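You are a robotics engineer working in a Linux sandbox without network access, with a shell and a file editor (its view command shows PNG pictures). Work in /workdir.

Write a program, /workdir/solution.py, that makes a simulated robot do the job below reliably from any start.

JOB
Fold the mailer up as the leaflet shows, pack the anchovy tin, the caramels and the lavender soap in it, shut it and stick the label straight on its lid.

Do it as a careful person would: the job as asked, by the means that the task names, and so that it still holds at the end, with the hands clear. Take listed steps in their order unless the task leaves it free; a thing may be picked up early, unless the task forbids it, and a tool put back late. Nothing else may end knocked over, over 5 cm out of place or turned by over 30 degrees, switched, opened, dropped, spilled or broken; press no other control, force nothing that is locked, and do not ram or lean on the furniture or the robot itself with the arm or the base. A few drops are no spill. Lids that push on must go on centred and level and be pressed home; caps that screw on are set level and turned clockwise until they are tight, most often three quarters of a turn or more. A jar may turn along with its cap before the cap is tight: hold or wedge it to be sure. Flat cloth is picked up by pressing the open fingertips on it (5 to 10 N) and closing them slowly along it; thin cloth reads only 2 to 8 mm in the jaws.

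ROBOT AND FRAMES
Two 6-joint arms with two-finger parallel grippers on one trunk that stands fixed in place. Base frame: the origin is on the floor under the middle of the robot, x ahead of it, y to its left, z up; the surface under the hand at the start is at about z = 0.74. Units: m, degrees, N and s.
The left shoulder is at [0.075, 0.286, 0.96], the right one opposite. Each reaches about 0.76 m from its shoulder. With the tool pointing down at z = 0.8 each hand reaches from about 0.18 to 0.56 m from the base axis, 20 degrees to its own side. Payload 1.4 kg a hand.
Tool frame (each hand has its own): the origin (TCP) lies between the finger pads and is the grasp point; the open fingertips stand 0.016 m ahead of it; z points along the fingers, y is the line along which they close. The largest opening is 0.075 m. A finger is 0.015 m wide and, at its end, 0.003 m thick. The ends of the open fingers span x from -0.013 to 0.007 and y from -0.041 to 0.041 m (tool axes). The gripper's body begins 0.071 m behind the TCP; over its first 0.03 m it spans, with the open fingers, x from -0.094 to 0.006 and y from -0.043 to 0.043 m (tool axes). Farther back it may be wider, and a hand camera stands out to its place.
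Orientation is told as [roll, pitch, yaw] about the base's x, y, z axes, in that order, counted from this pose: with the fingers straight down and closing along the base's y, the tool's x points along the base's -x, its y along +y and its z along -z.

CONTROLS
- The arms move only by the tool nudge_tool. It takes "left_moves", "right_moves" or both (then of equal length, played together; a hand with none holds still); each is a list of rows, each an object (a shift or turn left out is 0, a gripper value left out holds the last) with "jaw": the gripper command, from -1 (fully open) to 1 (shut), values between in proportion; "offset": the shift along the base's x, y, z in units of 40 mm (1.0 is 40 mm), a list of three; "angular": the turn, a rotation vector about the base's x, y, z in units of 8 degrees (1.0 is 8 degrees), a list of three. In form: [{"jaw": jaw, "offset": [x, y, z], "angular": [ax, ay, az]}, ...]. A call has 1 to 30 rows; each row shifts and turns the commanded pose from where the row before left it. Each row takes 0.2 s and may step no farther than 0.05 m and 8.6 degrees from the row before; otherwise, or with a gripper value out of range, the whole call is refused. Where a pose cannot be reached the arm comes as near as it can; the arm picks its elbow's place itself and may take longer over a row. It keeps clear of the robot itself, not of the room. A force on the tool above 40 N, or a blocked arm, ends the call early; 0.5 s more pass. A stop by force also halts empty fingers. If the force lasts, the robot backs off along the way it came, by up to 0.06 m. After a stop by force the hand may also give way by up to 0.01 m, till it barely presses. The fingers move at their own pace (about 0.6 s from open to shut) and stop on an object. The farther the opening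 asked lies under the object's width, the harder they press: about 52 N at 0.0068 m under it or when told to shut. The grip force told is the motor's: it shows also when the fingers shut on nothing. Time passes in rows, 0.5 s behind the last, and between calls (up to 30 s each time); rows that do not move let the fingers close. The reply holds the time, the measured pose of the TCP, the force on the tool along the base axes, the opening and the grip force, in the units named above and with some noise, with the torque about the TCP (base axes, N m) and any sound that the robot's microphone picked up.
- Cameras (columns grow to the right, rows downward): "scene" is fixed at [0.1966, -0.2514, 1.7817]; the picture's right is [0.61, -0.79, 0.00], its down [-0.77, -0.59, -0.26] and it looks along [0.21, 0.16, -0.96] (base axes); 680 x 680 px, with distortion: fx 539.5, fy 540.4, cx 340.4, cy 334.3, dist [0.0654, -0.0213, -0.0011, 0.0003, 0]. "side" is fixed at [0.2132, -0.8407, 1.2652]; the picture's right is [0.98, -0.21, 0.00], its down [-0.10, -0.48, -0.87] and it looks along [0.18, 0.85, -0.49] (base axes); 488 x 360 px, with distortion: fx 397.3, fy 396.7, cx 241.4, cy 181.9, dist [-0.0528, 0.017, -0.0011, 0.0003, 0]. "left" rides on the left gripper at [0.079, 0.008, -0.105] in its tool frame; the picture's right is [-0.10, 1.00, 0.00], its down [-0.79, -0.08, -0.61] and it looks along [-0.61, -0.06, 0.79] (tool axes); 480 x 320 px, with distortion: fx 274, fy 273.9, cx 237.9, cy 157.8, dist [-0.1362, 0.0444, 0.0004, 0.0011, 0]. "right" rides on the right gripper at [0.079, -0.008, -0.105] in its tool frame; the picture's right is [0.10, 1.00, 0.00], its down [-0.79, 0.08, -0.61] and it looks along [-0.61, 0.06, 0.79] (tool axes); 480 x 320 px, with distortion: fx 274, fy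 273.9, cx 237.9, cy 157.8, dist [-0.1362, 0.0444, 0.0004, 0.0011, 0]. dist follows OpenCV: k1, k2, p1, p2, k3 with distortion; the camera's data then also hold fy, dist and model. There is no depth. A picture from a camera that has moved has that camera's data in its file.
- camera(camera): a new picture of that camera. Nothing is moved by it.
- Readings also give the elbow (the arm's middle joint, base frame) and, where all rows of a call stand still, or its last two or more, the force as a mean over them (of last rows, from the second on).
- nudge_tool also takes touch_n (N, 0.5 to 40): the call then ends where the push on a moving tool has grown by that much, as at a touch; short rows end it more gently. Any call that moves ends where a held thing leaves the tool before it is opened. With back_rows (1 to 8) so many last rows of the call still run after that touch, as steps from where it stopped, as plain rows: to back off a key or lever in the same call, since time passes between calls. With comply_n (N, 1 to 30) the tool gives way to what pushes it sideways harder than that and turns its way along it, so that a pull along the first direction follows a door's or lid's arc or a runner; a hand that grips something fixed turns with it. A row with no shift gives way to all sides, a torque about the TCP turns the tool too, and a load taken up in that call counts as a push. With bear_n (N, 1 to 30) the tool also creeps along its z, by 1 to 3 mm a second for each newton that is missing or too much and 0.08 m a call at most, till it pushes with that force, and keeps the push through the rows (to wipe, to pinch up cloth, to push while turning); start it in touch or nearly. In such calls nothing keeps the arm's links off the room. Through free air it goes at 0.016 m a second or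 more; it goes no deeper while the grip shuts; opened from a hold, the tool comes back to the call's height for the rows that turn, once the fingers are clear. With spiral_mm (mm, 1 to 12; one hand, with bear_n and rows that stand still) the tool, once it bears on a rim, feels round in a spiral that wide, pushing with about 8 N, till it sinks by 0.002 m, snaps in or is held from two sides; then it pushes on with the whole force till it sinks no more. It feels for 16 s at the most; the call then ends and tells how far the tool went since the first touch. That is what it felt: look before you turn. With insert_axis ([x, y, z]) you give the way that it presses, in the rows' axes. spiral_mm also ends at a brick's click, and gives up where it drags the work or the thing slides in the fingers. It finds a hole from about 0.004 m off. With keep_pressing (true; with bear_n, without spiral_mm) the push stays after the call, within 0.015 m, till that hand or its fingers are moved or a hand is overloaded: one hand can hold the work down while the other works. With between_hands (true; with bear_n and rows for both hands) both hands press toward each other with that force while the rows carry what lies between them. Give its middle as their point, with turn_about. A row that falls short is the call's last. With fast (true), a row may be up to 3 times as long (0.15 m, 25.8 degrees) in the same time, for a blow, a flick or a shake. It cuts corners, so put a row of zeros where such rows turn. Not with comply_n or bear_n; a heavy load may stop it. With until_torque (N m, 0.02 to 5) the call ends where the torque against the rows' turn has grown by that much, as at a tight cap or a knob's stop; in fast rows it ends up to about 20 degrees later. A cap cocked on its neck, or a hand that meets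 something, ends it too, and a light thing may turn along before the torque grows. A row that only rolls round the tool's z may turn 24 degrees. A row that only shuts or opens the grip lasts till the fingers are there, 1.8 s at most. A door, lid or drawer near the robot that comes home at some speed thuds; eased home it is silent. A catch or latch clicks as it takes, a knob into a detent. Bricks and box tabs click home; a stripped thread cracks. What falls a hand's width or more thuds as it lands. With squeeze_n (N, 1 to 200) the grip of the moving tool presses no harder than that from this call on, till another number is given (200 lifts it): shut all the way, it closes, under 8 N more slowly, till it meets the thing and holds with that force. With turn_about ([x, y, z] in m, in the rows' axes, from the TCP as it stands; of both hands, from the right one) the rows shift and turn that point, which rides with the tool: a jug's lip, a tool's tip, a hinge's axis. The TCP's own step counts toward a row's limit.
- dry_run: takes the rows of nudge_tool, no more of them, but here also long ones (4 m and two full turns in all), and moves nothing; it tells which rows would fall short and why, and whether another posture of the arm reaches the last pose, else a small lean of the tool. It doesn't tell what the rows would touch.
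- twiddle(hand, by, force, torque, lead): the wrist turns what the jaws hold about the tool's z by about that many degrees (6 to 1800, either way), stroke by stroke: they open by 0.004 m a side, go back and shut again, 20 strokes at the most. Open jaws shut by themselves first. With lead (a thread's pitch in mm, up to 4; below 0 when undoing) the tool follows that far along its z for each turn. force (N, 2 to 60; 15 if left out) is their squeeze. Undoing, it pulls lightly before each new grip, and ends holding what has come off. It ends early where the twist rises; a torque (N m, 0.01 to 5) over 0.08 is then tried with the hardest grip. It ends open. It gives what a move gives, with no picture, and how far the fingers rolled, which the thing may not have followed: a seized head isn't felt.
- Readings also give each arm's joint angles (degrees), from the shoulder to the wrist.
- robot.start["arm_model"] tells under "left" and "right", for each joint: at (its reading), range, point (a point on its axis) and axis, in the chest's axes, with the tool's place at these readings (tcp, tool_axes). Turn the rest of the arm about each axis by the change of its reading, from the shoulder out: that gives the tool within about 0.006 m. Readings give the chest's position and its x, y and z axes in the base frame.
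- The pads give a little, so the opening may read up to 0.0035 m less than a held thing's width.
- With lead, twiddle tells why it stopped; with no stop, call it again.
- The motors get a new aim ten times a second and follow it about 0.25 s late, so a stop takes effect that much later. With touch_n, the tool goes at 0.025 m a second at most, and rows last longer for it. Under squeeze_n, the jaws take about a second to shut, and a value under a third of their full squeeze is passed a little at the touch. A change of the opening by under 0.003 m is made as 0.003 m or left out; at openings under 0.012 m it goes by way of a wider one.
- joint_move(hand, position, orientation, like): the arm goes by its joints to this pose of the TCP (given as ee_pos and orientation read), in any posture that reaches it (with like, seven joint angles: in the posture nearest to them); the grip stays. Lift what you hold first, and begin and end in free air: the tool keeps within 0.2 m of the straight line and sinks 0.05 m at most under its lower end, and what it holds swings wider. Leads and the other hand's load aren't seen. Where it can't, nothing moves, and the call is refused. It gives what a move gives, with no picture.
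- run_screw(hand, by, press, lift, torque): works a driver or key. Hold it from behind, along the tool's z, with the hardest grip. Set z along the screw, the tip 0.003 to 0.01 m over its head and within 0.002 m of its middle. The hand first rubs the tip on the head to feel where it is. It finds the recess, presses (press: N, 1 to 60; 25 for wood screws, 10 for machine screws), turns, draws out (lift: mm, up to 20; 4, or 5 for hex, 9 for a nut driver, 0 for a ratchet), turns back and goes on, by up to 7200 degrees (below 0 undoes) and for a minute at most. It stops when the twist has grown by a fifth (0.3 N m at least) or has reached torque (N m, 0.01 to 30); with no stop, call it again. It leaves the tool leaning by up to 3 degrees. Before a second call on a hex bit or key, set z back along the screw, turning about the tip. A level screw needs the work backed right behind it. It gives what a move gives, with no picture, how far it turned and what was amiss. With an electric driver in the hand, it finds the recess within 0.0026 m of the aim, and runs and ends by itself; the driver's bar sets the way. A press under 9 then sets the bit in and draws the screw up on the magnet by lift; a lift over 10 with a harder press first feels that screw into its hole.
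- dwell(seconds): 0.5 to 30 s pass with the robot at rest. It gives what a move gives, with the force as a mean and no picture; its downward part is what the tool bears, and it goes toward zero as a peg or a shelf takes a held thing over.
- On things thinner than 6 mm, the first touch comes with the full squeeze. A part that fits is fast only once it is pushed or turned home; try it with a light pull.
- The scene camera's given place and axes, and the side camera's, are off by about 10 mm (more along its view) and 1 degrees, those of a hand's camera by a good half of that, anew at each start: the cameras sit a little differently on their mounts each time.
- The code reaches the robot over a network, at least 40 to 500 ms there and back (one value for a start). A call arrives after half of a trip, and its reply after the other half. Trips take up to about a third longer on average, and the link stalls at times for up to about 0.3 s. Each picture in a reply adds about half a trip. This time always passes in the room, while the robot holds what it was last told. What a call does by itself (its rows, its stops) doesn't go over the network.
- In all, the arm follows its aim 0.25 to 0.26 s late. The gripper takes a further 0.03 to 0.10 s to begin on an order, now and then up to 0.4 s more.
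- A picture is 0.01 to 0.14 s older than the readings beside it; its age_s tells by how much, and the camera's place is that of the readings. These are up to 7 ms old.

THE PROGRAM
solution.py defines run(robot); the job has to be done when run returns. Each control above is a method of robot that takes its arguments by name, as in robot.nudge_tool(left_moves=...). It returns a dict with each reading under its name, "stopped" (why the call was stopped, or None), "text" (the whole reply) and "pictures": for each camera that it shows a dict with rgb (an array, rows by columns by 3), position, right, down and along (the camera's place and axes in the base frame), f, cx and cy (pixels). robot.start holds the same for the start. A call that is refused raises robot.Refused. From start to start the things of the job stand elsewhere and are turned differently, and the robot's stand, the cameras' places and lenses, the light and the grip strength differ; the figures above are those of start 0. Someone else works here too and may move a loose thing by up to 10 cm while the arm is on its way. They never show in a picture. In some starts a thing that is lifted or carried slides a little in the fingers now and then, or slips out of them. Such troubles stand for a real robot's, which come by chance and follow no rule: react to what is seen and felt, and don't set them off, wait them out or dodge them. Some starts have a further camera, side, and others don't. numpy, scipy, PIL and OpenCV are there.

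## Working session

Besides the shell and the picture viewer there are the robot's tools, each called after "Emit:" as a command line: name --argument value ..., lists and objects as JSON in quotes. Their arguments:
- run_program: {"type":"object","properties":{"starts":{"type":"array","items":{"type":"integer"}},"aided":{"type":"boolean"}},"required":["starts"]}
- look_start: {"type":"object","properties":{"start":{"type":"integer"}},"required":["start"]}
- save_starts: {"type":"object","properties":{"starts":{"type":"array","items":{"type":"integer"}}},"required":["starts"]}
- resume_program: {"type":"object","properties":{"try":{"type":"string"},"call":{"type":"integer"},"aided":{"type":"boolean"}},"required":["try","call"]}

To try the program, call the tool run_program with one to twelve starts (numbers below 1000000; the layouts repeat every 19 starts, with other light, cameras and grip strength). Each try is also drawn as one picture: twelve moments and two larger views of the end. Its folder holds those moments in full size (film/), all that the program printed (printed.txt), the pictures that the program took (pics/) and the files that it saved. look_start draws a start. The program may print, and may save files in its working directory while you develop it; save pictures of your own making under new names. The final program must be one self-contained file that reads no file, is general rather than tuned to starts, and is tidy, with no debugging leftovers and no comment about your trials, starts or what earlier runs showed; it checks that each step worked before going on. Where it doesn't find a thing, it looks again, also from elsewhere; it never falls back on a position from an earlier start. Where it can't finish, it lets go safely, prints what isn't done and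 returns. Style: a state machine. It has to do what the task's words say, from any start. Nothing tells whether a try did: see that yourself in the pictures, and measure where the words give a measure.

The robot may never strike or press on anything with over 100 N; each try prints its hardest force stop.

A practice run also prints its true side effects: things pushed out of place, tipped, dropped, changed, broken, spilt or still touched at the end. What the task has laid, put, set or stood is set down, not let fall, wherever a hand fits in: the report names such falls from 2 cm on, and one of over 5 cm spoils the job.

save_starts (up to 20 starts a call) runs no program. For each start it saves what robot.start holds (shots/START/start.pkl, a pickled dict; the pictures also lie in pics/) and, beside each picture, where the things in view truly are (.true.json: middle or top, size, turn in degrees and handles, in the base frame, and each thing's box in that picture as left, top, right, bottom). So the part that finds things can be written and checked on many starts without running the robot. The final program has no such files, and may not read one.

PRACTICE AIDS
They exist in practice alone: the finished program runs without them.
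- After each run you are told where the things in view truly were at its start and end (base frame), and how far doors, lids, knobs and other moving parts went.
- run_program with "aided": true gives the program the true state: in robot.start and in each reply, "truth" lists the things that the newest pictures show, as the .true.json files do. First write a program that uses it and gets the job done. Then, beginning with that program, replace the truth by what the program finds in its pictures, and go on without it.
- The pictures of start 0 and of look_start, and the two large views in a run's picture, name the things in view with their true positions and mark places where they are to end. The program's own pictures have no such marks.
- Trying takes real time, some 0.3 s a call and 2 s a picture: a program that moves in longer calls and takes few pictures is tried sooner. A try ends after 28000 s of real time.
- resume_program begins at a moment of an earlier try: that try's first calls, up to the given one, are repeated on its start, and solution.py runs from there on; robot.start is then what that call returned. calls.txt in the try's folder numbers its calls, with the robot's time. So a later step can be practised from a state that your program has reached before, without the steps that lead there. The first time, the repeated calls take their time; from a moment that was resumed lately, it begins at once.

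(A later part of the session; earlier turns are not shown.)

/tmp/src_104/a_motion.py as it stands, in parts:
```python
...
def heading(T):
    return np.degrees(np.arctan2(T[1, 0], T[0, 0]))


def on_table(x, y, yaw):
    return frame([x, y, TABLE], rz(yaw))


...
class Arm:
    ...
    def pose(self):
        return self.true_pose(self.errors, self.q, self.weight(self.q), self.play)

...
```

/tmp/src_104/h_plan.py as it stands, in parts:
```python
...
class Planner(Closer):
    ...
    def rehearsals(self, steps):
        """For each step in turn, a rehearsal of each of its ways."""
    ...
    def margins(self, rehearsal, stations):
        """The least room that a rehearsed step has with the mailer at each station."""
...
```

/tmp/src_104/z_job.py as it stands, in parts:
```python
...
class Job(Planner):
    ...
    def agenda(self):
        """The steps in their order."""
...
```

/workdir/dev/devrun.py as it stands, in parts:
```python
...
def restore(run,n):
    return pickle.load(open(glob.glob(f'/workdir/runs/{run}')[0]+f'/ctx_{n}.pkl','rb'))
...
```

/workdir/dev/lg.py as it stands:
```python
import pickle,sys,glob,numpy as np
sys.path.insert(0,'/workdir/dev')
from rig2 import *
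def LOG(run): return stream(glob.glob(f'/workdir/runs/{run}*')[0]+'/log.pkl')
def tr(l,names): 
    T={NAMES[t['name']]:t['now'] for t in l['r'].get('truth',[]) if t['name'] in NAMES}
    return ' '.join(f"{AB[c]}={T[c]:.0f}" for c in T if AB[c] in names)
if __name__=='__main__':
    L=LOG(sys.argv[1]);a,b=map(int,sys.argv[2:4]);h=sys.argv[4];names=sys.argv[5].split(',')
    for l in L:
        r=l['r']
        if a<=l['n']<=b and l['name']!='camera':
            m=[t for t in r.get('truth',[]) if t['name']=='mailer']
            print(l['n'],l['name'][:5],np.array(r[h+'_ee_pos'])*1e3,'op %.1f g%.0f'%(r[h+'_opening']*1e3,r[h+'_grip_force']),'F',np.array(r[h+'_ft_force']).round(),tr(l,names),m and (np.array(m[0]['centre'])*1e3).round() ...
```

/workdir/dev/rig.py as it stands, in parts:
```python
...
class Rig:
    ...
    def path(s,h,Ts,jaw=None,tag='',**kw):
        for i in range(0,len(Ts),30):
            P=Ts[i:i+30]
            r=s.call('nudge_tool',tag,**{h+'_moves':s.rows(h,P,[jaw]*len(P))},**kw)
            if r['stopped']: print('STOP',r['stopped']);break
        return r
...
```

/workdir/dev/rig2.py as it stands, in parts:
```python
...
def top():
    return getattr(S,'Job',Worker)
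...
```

```bash
cd /workdir; grep -E "==|!!|\] to |rooms" runs/104_start191/trace.txt | cut -c1-110 | awk '{printf "%s |", $0} END {print ""}' | sed 's/  */ /g' | cut -c1-3800; awk '/\[1593\] rolled/{f=1} f' runs/104_start191/trace.txt | grep -E "==|!!|rolled" | cut -c1-150 | head -16; cd dev; python lg.py 104_start191 1587 1598 right RO,RT,RI,F,B,RFE,RBE | cut -c1-170;  python lg.py 104_start191 1512 1532 right RO,RT,RI,F,B,RFE,RBE | cut -c1-200
```

```text
 [54] rooms [-61.6 -67.3] | [54] to [355. 160.] 44 in 13 | [226] rooms [ 5.1 -727.1] | [226] == crease the front and back walls ('right',) | [307] rooms [ 17. -1105.5] | [307] == raise the back wall ('left', 105) | [347] rooms [-253.1 -930.4] | [347] to [385. 230.] 16 in 10 | [412] rooms [ 21.9 -243.7] | [412] == stand the back wall up ('left', 156) | [458] rooms [ 22. -19.] | [458] == stand the front wall up ('right', 158) | [499] rooms [-154.9 -642.8] | [499] to [380. 190.] 8 in 6 | [527] rooms [-25.3 22. ] | [527] == stand the back wall up ('right', 162) | [571] rooms [ 22. -19.5] | [571] == stand the front wall up ('right', 164) | [613] rooms [12.3 3.8] | [613] == stand the front wall up ('right', 164) | [657] rooms [-4.1] | [657] to [395. 230.] 12 in 4 | [689] rooms [22.] | [689] == fold the right front ear in ('right', 'front', 142) | [732] rooms [20.8] | [732] == fold the left front ear in ('left', 'front', 142) | [775] rooms [-458.3] | [775] to [300. -60.] 0 in 23 | [1029] rooms [-32.9] | [1029] rooms [-33.1] | [1029] to [310. -20.] -12 in 15 | [1112] rooms [22.] | [1112] == fold the right back ear in ('right', 'back', 142) | [1157] rooms [-7.4] | [1157] to [305. 240.] 8 in 16 | [1238] rooms [21.3] | [1238] == fold the left back ear in ('left', 'back', 142) | [1282] rooms [7.8] | [1282] == raise the right side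 ('right',) | [1340] rooms [-6. -6.] | [1340] to [375. 240.] 32 in 7 | [1391] rooms [20.5 20.5] | [1391] == roll the right side in ('right', 8) | !! the right strip has caught on something ['drive', 'advance', 'working', 'roll_side', 'expect'] | [1451] rooms [6.2 6.2] | [1451] to [375. 240.] 32 in 2 | [1474] rooms [20. 20.] | [1474] == roll the right side in ('right', 8) | !! stopped in row 4 (right hand): the arm was blocked; the commanded pose is now the measured one ['go', 'go | [1554] rooms [22. 22.] | [1554] == roll the right side in ('right', 8) | !! the right strip has caught on something ['drive', 'advance', 'working', 'roll_side', 'expect'] | [1617] rooms [20.3 20.3] | [1617] == roll the right side in ('right', 8) | !! the right strip has caught on something ['drive', 'advance', 'working', 'roll_side', 'expect'] | [1679] rooms [20.9 20.9] | [1679] == roll the right side in ('right', 8) | !! the right strip has caught on something ['drive', 'advance', 'working', 'roll_side', 'expect'] | [1741] rooms [-44.7] | [1741] to [350. 250.] 0 in 7 | [1776] rooms [19.4] | [1776] == fold the left back ear in ('left', 'back', 158) |
  [1593] rolled [78, 58, 102, 44] 0.0274 r [-12.2 -88.5  35.3] miss [ 4.2 -1.5 15.7] felt [-0.8 -0.1 -4.1]
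  [1594] rolled [74, 43, 103, 34] 0.0303 r [-25.2 -85.9  13.6] miss [19.2 -2.6 24.9] felt [ 0.4 -0.4 -2.2]
  !! the right strip has caught on something ['drive', 'advance', 'working', 'roll_side', 'expect']
  [1617] == roll the right side in ('right', 8)
  [1650] rolled [150, 82, 183, 46] 0.0492 r [ -11.  -168.8   55. ] miss [3.  2.3 9. ] felt [0.3 0.4 0.2]
  [1651] rolled [112, 79, 141, 44] 0.0462 r [  -8.7 -126.5   62.5] miss [ 0.7  0.  -1. ] felt [0.2 0.4 0.1]
  [1652] rolled [92, 77, 115, 48] 0.0363 r [  -7.6 -103.    64.3] miss [-0.4 -0.5 -1.8] felt [ 0.6  1.3 -0.1]
  [1653] rolled [83, 74, 103, 50] 0.0303 r [ -7.1 -93.5  62.7] miss [-0.9  0.5 -0.7] felt [ 0.1  1.9 -1.2]
  [1654] rolled [81, 66, 102, 46] 0.0278 r [ -7.2 -93.2  52.8] miss [-0.8  1.7  3.2] felt [ 0.2  1.5 -3.3]
  [1655] rolled [78, 58, 102, 44] 0.0274 r [-15.9 -88.7  36.2] miss [ 7.9 -1.3 14.8] felt [-1.2 -0.7 -2.7]
  [1656] rolled [74, 43, 103, 34] 0.0303 r [-26.1 -89.   12.2] miss [20.1  0.5 26.3] felt [-0.3 -0.6 -1.5]
  !! the right strip has caught on something ['drive', 'advance', 'working', 'roll_side', 'expect']
  [1679] == roll the right side in ('right', 8)
  [1712] rolled [150, 82, 183, 46] 0.0488 r [ -10.4 -168.5   56.9] miss [2.4 2.  7.1] felt [-0.1  0.2 -0.1]
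  [1713] rolled [112, 79, 141, 44] 0.0459 r [  -8.2 -125.1   62.1] miss [ 0.2 -1.4 -0.6] felt [ 0.6  0.4 -0.1]
  [1714] rolled [92, 77, 115, 48] 0.0359 r [  -6.8 -103.4   63.3] miss [-1.2 -0.1 -0.8] felt [ 0.2  1.3 -0.5]
1587 nudge [467.7  86.9 806.6] op 48.8 g0 F [ 8.  4. -3.] RT=54 RO=50 RI=61 RFE=82 RBE=85 [389. 244. 741.] 
1588 nudge [442.7 121.8 803.2] op 45.9 g0 F [4. 1. 1.] RT=54 RI=61 RO=50 RFE=82 RBE=85 [389. 244. 741.] 
1589 nudge [434.7 140.  806.6] op 36.3 g2 F [ 0. -2.  2.] RT=53 RI=62 RO=63 RFE=90 RBE=86 [389. 244. 741.] 
1590 nudge [430.1 152.8 810.9] op 30.0 g1 F [ 1. -0. -0.] RT=47 RO=87 RFE=89 RI=63 RBE=89 [389. 244. 742.] ['stopped in row 4 (right hand): the held thing left the tool; 
1591 nudge [431.3 154.7 813.5] op 30.0 g1 F [-6. -6. -0.] RT=47 RO=86 RFE=89 RI=63 RBE=89 [389. 244. 743.] 
1592 nudge [430.3 156.  804.1] op 28.1 g2 F [-4. -3. -1.] RT=58 RO=86 RI=79 RFE=89 RBE=89 [389. 244. 742.] 
1593 nudge [424.1 160.  794. ] op 27.4 g1 F [-2. -2.  1.] RO=88 RFE=89 RT=72 RI=80 RBE=89 F=84 [389. 244. 741.] 
1594 nudge [409.8 158.6 772. ] op 30.3 g1 F [-8. -8.  2.] RFE=89 RO=88 RI=85 RT=74 RBE=89 F=84 [389. 244. 741.] 
1595 nudge [410.3 159.  772.9] op 30.3 g1 F [-1. -1.  1.] RFE=89 RO=88 RI=86 RT=74 RBE=89 F=84 [389. 244. 741.] 
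1596 nudge [410.4 159.  772.9] op 50.7 g0 F [-6. -5.  0.] RFE=89 RO=88 RI=79 RT=71 RBE=89 F=84 [389. 244. 741.] 
1597 nudge [401.3 142.9 828.4] op 50.7 g0 F [ 6.  9. -1.] RFE=86 RI=61 RT=54 RO=69 RBE=87 F=84 [389. 245. 745.] 
1598 nudge [400.7 142.2 828.3] op 50.7 g1 F [ 6.  7. -1.] RFE=86 RI=61 RT=54 RO=69 RBE=87 F=84 [389. 245. 745.] 
1512 nudge [425.  149.6 805. ] op 35.2 g2 F [ 4. -1.  8.] RT=77 RO=91 RFE=95 RI=33 RBE=99 [389. 240. 741.] 
1513 nudge [417.3 152.8 793.3] op 30.3 g2 F [-1. -1.  1.] RFE=92 RO=90 RT=84 RI=61 RBE=90 F=83 [389. 240. 741.] ['stopped in row 4 (right hand): the held thing left the tool; the commanded pose is now
1514 nudge [415.4 152.  791. ] op 30.3 g2 F [-4. -4.  3.] RFE=89 RO=88 RT=86 RI=61 RBE=89 F=84 [389. 240. 741.] 
1515 nudge [412.2 156.6 781.7] op 30.3 g0 F [-7. -7.  4.] RFE=89 RO=89 RI=66 RT=88 RBE=89 F=84 [389. 240. 741.] 
1516 nudge [413.8 159.6 776.2] op 27.4 g0 F [ -7. -10.   3.] RFE=89 RI=71 RO=89 RT=90 RBE=89 F=84 [389. 240. 741.] 
1517 nudge [438.9 180.2 771.3] op 38.5 g2 F [-2.  1.  7.] RI=62 RO=89 RBE=89 RT=91 RFE=89 B=86 [391. 241. 741.] 
1518 nudge [440.1 180.1 768.1] op 38.1 g1 F [-6. -4. 18.] RI=61 RO=89 RBE=89 RT=94 RFE=89 B=86 [392. 241. 741.] 
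1519 nudge [442.4 181.3 773.6] op 38.1 g1 F [-2. -0.  1.] RI=61 RO=89 RBE=89 RT=94 RFE=89 B=86 [392. 241. 741.] 
1520 nudge [449.1 176.3 775.5] op 21.1 g26 F [ 6. 13.  0.] RI=85 RO=89 RBE=89 RT=83 RFE=89 B=86 [393. 242. 742.] 
1521 nudge [449.1 176.1 775.6] op 20.4 g33 F [ 7. 13.  0.] RI=86 RO=89 RBE=89 RT=82 RFE=89 B=86 [393. 242. 742.] 
1522 nudge [447.8 177.4 778.9] op 20.4 g11 F [ -8. -10.   3.] RI=91 RO=90 RBE=90 RT=78 RFE=90 B=86 [393. 242. 744.] 
1523 nudge [445.6 177.6 771.6] op 20.4 g11 F [ -9. -13.  14.] RI=94 RO=90 RBE=90 RT=75 RFE=90 B=86 [393. 242. 741.] 
1524 nudge [444.6 177.8 770.1] op 20.4 g11 F [-6. -8. 18.] RI=94 RO=90 RBE=90 RT=75 RFE=90 B=86 [393. 242. 741.] 
1525 nudge [443.7 177.8 769. ] op 20.4 g12 F [ -7. -12.  22.] RI=95 RO=90 RBE=93 RT=75 RFE=92 B=86 [393. 242. 741.] 
1526 nudge [444.7 178.  770.1] op 21.8 g14 F [ -7. -12.  18.] RI=96 RO=90 RBE=93 RT=74 RFE=92 B=86 [393. 242. 741.] 
1527 nudge [446.  176.5 770.1] op 17.8 g18 F [ -9. -14.  18.] RO=90 RI=104 RBE=92 RT=70 RFE=92 B=86 [393. 243. 741.] 
1528 nudge [445.5 176.5 769.8] op 17.8 g17 F [-5. -8. 20.] RO=90 RI=104 RBE=92 RT=70 RFE=92 B=86 [393. 243. 741.] 
1529 nudge [445.2 176.3 768.5] op 17.8 g17 F [ -8. -12.  23.] RO=90 RI=104 RBE=92 RT=70 RFE=92 B=86 [393. 243. 741.] 
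1530 nudge [444.7 176.2 767.8] op 17.8 g17 F [-2. -5. 24.] RO=90 RI=105 RBE=92 RT=70 RFE=92 B=86 [393. 243. 741.] 
1531 nudge [447.7 176.4 774.2] op 17.0 g14 F [-1. -4.  4.] RO=90 RI=106 RBE=92 RT=69 RFE=92 B=86 [393. 243. 741.] ['stopped in row 4 (right hand): the arm was blocked; the commanded pose is now the me
1532 nudge [448.4 176.4 775.2] op 17.0 g6 F [-2. -2.  3.] RO=90 RI=106 RBE=92 RT=69 RFE=91 B=86 [394. 243. 742.] 
```

```bash
cd /workdir/dev; export OMP_NUM_THREADS=1; cat > /tmp/m1.py <<'EOF'
import sys;sys.path.insert(0,'/workdir/dev')
from rig2 import *
w,tr=restore('104_start191',int(sys.argv[1]));w.__class__=top();w.hands.robot=types.SimpleNamespace(start={"pictures":{}},n=0)
steps=[s for s in w.agenda() if not s.done][:1];print(steps[0].name,w.sight.pose('feeder')[:2,3]*1e3,heading(w.sight.pose('feeder')))
ways=next(w.rehearsals(steps))
P=[(x,y,a) for x in np.arange(0.28,0.49,0.02) for y in np.arange(-0.12,0.28,0.02) for a in range(-24,49,8)]
M=np.max([w.margins(x,np.array([on_table(*p) for p in P])) for x in ways],0).reshape(11,20,10)
print('     ',' '.join('%7d'%(x*1e3) for x in np.arange(0.28,0.49,0.02)))
for j,y in enumerate(np.arange(-0.12,0.28,0.02)): print('%5d'%(y*1e3),' '.join('%3d@%-3d'%(M[i,j].max()*1e3,-24+8*M[i,j].argmax()) if M[i,j].max()>-0.005 else '   .   ' for i in range(11)))
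EOF
python /tmp/m1.py 1340; python /tmp/m1.py 775; grep -A14 "rolled \[75, 31" ../runs/104_start207/trace.txt | head -16 | cut -c1-170; grep -A14 "1516\] rolled" ../runs/104_start191/trace.txt | cut -c1-170
```

```text
roll the right side in [ 449.1 -118. ] -29.580418906140554
          280     300     320     340     360     380     400     420     440     460     480
 -120    .       .       .       .       .       .       .       .       .       .       .   
  -99    .       .       .       .       .       .       .       .       .       .       .   
  -79    .       .       .       .       .       .       .       .       .       .       .   
  -59    .       .       .       .       .       .       .       .       .       .       .   
  -39    .       .       .       .       .       .       .       .       .       .       .   
  -19    .       .       .       .       .       .       .       .       .       .       .   
    0    .       .       .       .       .       .       .       .       .       .       .   
   20    .       .       .       .       .       .       .       .       .       .       .   
   40    .       .      1@8    -2@0      .       .       .       .       .       .       .   
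   60    .       .      4@8     4@0      .       .       .       .       .       .       .   
   80    .       .      5@8     4@0     0@0    -1@-8    0@-16    .       .       .       .   
  100    .       .      5@8     7@8     9@0     8@-8    0@-16    .       .       .       .   
  120    .       .      1@8     5@0     8@0    14@-8    8@-8    1@-8     .       .       .   
  140    .       .       .      5@0      .     13@-8   -2@-16    .       .       .       .   
  160    .       .       .      1@0      .      4@-8     .       .       .       .       .   
  180    .       .       .      5@0     0@40    8@-8     .     -4@32     .       .      1@24 
  200    .       .      3@8     5@0     0@0    14@-8    1@32    1@32     .     -1@24    1@24 
  220    .       .      5@8     5@0    10@0    10@32    3@32    1@32    3@24    1@24     .   
  240    .       .      5@8     5@0    16@0    20@32    8@32   12@24    1@24     .       .   
  260    .       .      6@16   12@8    16@0    14@32    9@24    0@16     .       .       .   
fold the right back ear in [ 450.7 -118.5] -29.674008740893473
          280     300     320     340     360     380     400     420     440     460     480
 -120   4@-8   19@-8    1@-8     .       .       .       .       .       .       .       .   
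  -99   1@-8   21@-8    5@-8     .       .       .       .       .       .       .       .   
  -79   1@0    20@-8    8@-16  -3@-24    .       .       .       .       .       .       .   
  -59   4@0    22@-8   11@-16   0@-24    .       .       .       .       .       .       .   
  -39   7@0    24@-8   14@-16   4@-16    .       .       .       .       .       .       .   
  -19   9@-8   22@-8   14@-16   6@-16   1@-24    .       .       .       .       .       .   
    0  15@-8    5@-8   15@-16   0@-16   4@-24    .       .       .       .       .       .   
   20   1@-8    0@-16   3@-16    .     -4@-24    .       .       .       .       .       .   
   40    .     -1@-16    .       .       .       .       .       .       .       .       .   
   60    .       .       .       .       .       .       .       .       .       .       .   
   80    .       .       .       .       .       .       .       .       .       .       .   
  100    .       .       .       .       .       .       .       .       .       .       .   
  120    .       .       .       .       .       .       .       .       .       .       .   
  140    .       .       .       .       .       .       .       .       .       .       .   
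  160    .       .       .       .       .       .       .       .       .       .       .   
  180    .       .       .       .       .       .       .       .       .       .       .   
  200    .       .       .       .       .       .       .       .       .       .       .   
  220    .      3@8      .       .       .       .       .       .       .       .       .   
  240    .       .       .      0@0      .       .       .       .       .       .       .   
  260    .     -3@0     2@0    -2@0      .       .       .       .       .       .       .   
  [837] rolled [75, 31, 103, 30] 0.0281 r [-13.4 -88.9  20.2] miss [17.4 -0.1 10.3] felt [ 1.7 -1.1 -1.8]
  [839] pressed 10 0.0383 [-3.3  0.4 24.4] r [-34.8 -85.1  70.1] miss [6.8 1.1 2.9] felt [  7.2   2.3 -32.9]
  [841] pinched 0.0086 r [-30.7 -97.   76.2] miss [2.7 3.  4.8] felt [-2.8 -1.2  5.6]
  [843] pinched 0.0092 r [-31.  -92.8  79.8] miss [ 3.  -1.2  0.2] felt [ 0.3 -0.9  2.1]
  [844] pressed 10 0.0095 [-5.8 -6.8 14.2] r [-31.8 -92.8  74.6] miss [ 3.8 -1.2  0.4] felt [-1.2 -0.8 -4.6]
  [845] pressed 17 0.0097 [-7.  -5.1 23.5] r [-32.3 -93.1  73.8] miss [ 4.3 -0.9  1.2] felt [ -1.2  -0.1 -11.6]
  [846] pressed 24 0.0097 [-6.2 -5.7 29. ] r [-33.8 -93.7  69.8] miss [ 5.8 -0.3  5.2] felt [ -1.7   0.2 -16.7]
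   [847] >> heard: click, click
  [848] pressed 14 0.016 [-5.  -1.4 16.7] r [-30.5 -90.9  71.1] miss [ 2.5 -3.1  1.9] felt [  2.9   1.1 -17.9]
  [849] pressed 20 0.016 [-5.3 -1.  23.2] r [-31.  -90.5  70.3] miss [ 3.  -3.5  2.7] felt [  3.2   1.6 -24.3]
  [850] pressed 26 0.0162 [-4.9 -1.9 27.7] r [-32.2 -91.   68.1] miss [ 4.2 -3.   4.9] felt [  3.3   2.1 -30.4]
  [857] room l 88
  [860] room r 82
  [865] locate mailer 461 0.97
  [865] SEE mailer  388 -3 y-0.4 err -3 -2 -0.4 L=-3 LW=-2(-2) RFE=90(90) RBE=90(90) RO=90(90) RT=90(93) RI=90(86) 0.3s
--
  [1516] rolled [75, 31, 103, 30] 0.0274 r [-15.4 -87.9  17.2] miss [19.4 -1.1 13.3] felt [ 2.3 -0.4 -2. ]
  [1518] pressed 10 0.0381 [-5.8 -4.1 18.4] r [-42.3 -82.7  68.3] miss [14.3 -1.3  4.7] felt [  7.1   1.3 -25.4]
  [1520] pinched 0.0211 r [-38.3 -89.9  74. ] miss [10.3 -4.1  7. ] felt [ 3.  -0.6  0.5]
  [1522] pinched 0.0204 r [-37.3 -89.1  78.8] miss [ 9.3 -4.9  1.2] felt [ 2.9 -0.9  1.3]
  [1523] pressed 10 0.0204 [ -9.3 -13.   14. ] r [-38.9 -87.1  71.8] miss [10.9 -6.9  3.2] felt [ 3.7 -0.1 -9. ]
  [1524] pressed 17 0.0204 [-6.  -7.6 18.3] r [-39.6 -86.5  70.4] miss [11.6 -7.5  4.6] felt [  3.9   0.5 -15.9]
  [1525] pressed 24 0.0204 [ -7.2 -11.8  21.6] r [-40.1 -85.7  69.5] miss [12.1 -8.3  5.5] felt [  4.9   1.4 -23.9]
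  [1527] pressed 14 0.0178 [ -8.6 -13.8  18.4] r [-38.6 -85.6  70.7] miss [10.6 -8.4  2.3] felt [  3.6  -0.  -10.5]
  [1528] pressed 20 0.0178 [-5.3 -8.4 20.1] r [-38.9 -85.5  70.5] miss [10.9 -8.5  2.5] felt [  3.8   0.6 -16.6]
  [1529] pressed 26 0.0178 [ -7.5 -11.7  23.2] r [-39.2 -85.3  69.3] miss [11.2 -8.7  3.7] felt [  4.    1.2 -22.7]
  [1530] pressed 31 0.0178 [-2.  -5.  24.3] r [-39.6 -85.2  68.7] miss [11.6 -8.8  4.3] felt [  4.1   1.7 -27.8]
   [1531] STOPPED stopped in row 4 (right hand): the arm was blocked; the commanded pose is now the measured one
  !! stopped in row 4 (right hand): the arm was blocked; the commanded pose is now the measured one ['go', 'go', 'follow', 'send', 'play']
While working: stopped in row 4 (right hand): the arm was blocked; the commanded pose is now the measured one
  [1538] room r 113
```

```bash
cd /workdir; grep -n -B12 -A6 '!! stopped in row 2' runs/104_start197/trace.txt | cut -c1-220; grep -n -B7 -A2 '!! the right hand has no room' runs/104_start197/trace.txt | cut -c1-200; grep "SEE feeder" runs/104_start197/trace.txt; grep -n -B8 -A3 '!! an arm fell' runs/104_start204/trace.txt | cut -c1-200 | head -30
```

```text
651-  [848] rolled [84, 73, 118, 44] 0.0461 r [  -8.2 -100.    58.7] miss [ 0.2 -1.  -0.2] felt [-0.4  2.4 -6.1]
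652-  [849] rolled [81, 66, 108, 42] 0.0356 r [-13.9 -90.5  41.8] miss [ 5.9 -4.  12.2] felt [-2.  -1.6 -4.2]
653-  [850] rolled [77, 55, 103, 38] 0.0302 r [-20.3 -88.5  31.1] miss [12.3 -1.5 15.4] felt [-0.7 -0.9 -4.8]
654-  [851] rolled [74, 43, 103, 34] 0.0301 r [-20.  -86.2  25.3] miss [14.  -2.3 13.2] felt [ 0.7 -1.1 -2.7]
655-  [852] rolled [75, 31, 103, 30] 0.0274 r [-12.  -87.8  20.4] miss [16.  -1.2 10.1] felt [ 1.6 -0.9 -1.8]
656-  [854] pressed 10 0.0385 [-2.4  0.9 20.2] r [-34.9 -85.2  68.7] miss [6.9 1.2 4.3] felt [  2.6   0.8 -24.3]
657-  [856] pinched 0.0086 r [-31.6 -95.   75. ] miss [3.6 1.  6. ] felt [-0.1 -0.7  2.2]
658-  [858] pinched 0.0094 r [-27.7 -91.   85.4] miss [-0.3 -3.  -5.4] felt [ 0.8 -0.  -1.8]
659-  [859] pressed 10 0.0104 [-5.3 -8.6 12.7] r [-28.9 -89.5  79.3] miss [ 0.9 -4.5 -4.3] felt [  2.1   1.5 -15. ]
660-   [860] >> heard: click, click
661-  [860] pressed 17 0.0106 [-3.2 -5.5 17.9] r [-29.7 -89.2  77. ] miss [ 1.7 -4.8 -2. ] felt [  2.2   2.  -22.6]
662-   [862] STOPPED stopped in row 2 (right hand): the force on the tool passed its limit at 40 N (the readings are from after the stop); the commanded pose is now the measured one
663:  !! stopped in row 2 (right hand): the force on the tool passed its limit at 40 N (the readings are from after the stop); the commanded pose is now the measured one ['go', 'go', 'follow', 'send', 'play']
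664-  [870] room l 54
665-  [873] room r 111
666-  [878] locate mailer 573 0.95
667-  [878] SEE mailer  336 201 y10.2 err -5 -1 -0.8 F=90(88) L=-3 LFE=88(82) LBE=89(84) LW=-2(-2) RFE=90(90) RBE=90 RO=90(90) RT=90(92) RI=90 0.3s
668-  [878] scan left front ear 88 88 2
669-  [878] scan left back ear 89 84 1
849-  [1169] search lavender soap 0.18
850-  [1169] SEE lavender soap UNSEEN 525 -450 y85.7 err -89 -323 0.7 0.2s
851-  [1177] locate lavender soap 48 0.00
852-  [1177] search lavender soap 1.07
853-  [1177] locate lavender soap 35 0.94
854-  [1177] SEE lavender soap  606 -128 y85.4 err -8 -1 0.4 0.7s
855-  [1178] room r -138
856:  !! the right hand has no room at [ 0.6 -0.2  0.8] ['pack', 'pick', 'near_good', 'travel', 'route']
857-While working: the right hand has no room at [ 0.6 -0.2  0.8]
858-  [1183] room l 73
--
915-  [1270] search lavender soap 0.18
916-  [1270] SEE lavender soap UNSEEN 525 -450 y84.5 err -89 -321 0.5 0.3s
917-  [1278] locate lavender soap 48 0.00
918-  [1278] search lavender soap 1.07
919-  [1278] locate lavender soap 37 0.92
920-  [1278] SEE lavender soap  606 -130 y84.8 err -8 -1 0.8 0.9s
921-  [1279] room r -131
922:  !! the right hand has no room at [ 0.6 -0.2  0.8] ['pack', 'pick', 'near_good', 'travel', 'route']
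923-While working: the right hand has no room at [ 0.6 -0.2  0.8]
924-  [1284] room l 73
  [58] SEE feeder  425 -217 y25.5 err -7 1 -0.5 4.1s
  [103] SEE feeder  426 -217 y25.7 err -6 1 -0.3 0.1s
  [1190] SEE feeder  419 -219 y20.5 err -9 3 0.5 0.1s
  [1291] SEE feeder  417 -221 y16.9 err -10 2 -0.1 0.0s
  [1585] SEE feeder  418 -222 y16.4 err -9 1 -0.6 0.1s
303-  [380] swing 125 force 2.2 l [-38.4  61.2  36.9] miss [ 4.9 -9.   3.3] felt [ 2.5 -1.3 -0.9]
304-  [381] swing 135 force 2.5 l [-35.   60.1  29.9] miss [ 7.4 -9.5  5.2] felt [ 2.7 -1.3 -1.1]
305-  [382] swing 144 force 2.6 l [-33.3  58.5  21.3] miss [ 11.4 -10.3   8.3] felt [ 2.7 -0.9 -1.2]
306-  [383] swing 154 force 2.6 l [-30.4  58.4  14.3] miss [ 15.9 -12.6  10.1] felt [ 2.8 -1.  -1.9]
307-  [384] swing 164 force 2.4 l [-22.8  57.8   7. ] miss [ 17.4 -12.7  11.2] felt [ 2.4 -0.9 -1.7]
308-   [385] STOPPED stopped (right hand): the force on the tool passed its limit at 40 N (the readings are from after the stop); the commanded pose is now the measured one
309-  [385] held l [-24.6  59.2   5.9] miss [ 19.2 -14.1  12.3] felt [ 2.6 -1.  -1. ]
310-   [389] >> right hand out of reach, approached as far as the arm can: row 8 (row 8: the arm is stretched; short by 0.008 m and 1.0 degrees)
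311:  !! an arm fell short of its path ['overfold_front', 'let_go', 'go', 'follow', 'send']
312-While working: an arm fell short of its path
313-   [393] >> right hand out of reach, approached as far as the arm can: row 2 (row 2: the arm is stretched; short by 0.014 m and 2.0 degrees)
314:  !! an arm fell short of its path ['advance', 'recovering', 'withdraw', 'ease', 'send']
315-  [394] room l 66
316-  [396] room r 102
317-  [401] locate mailer 609 0.07
```

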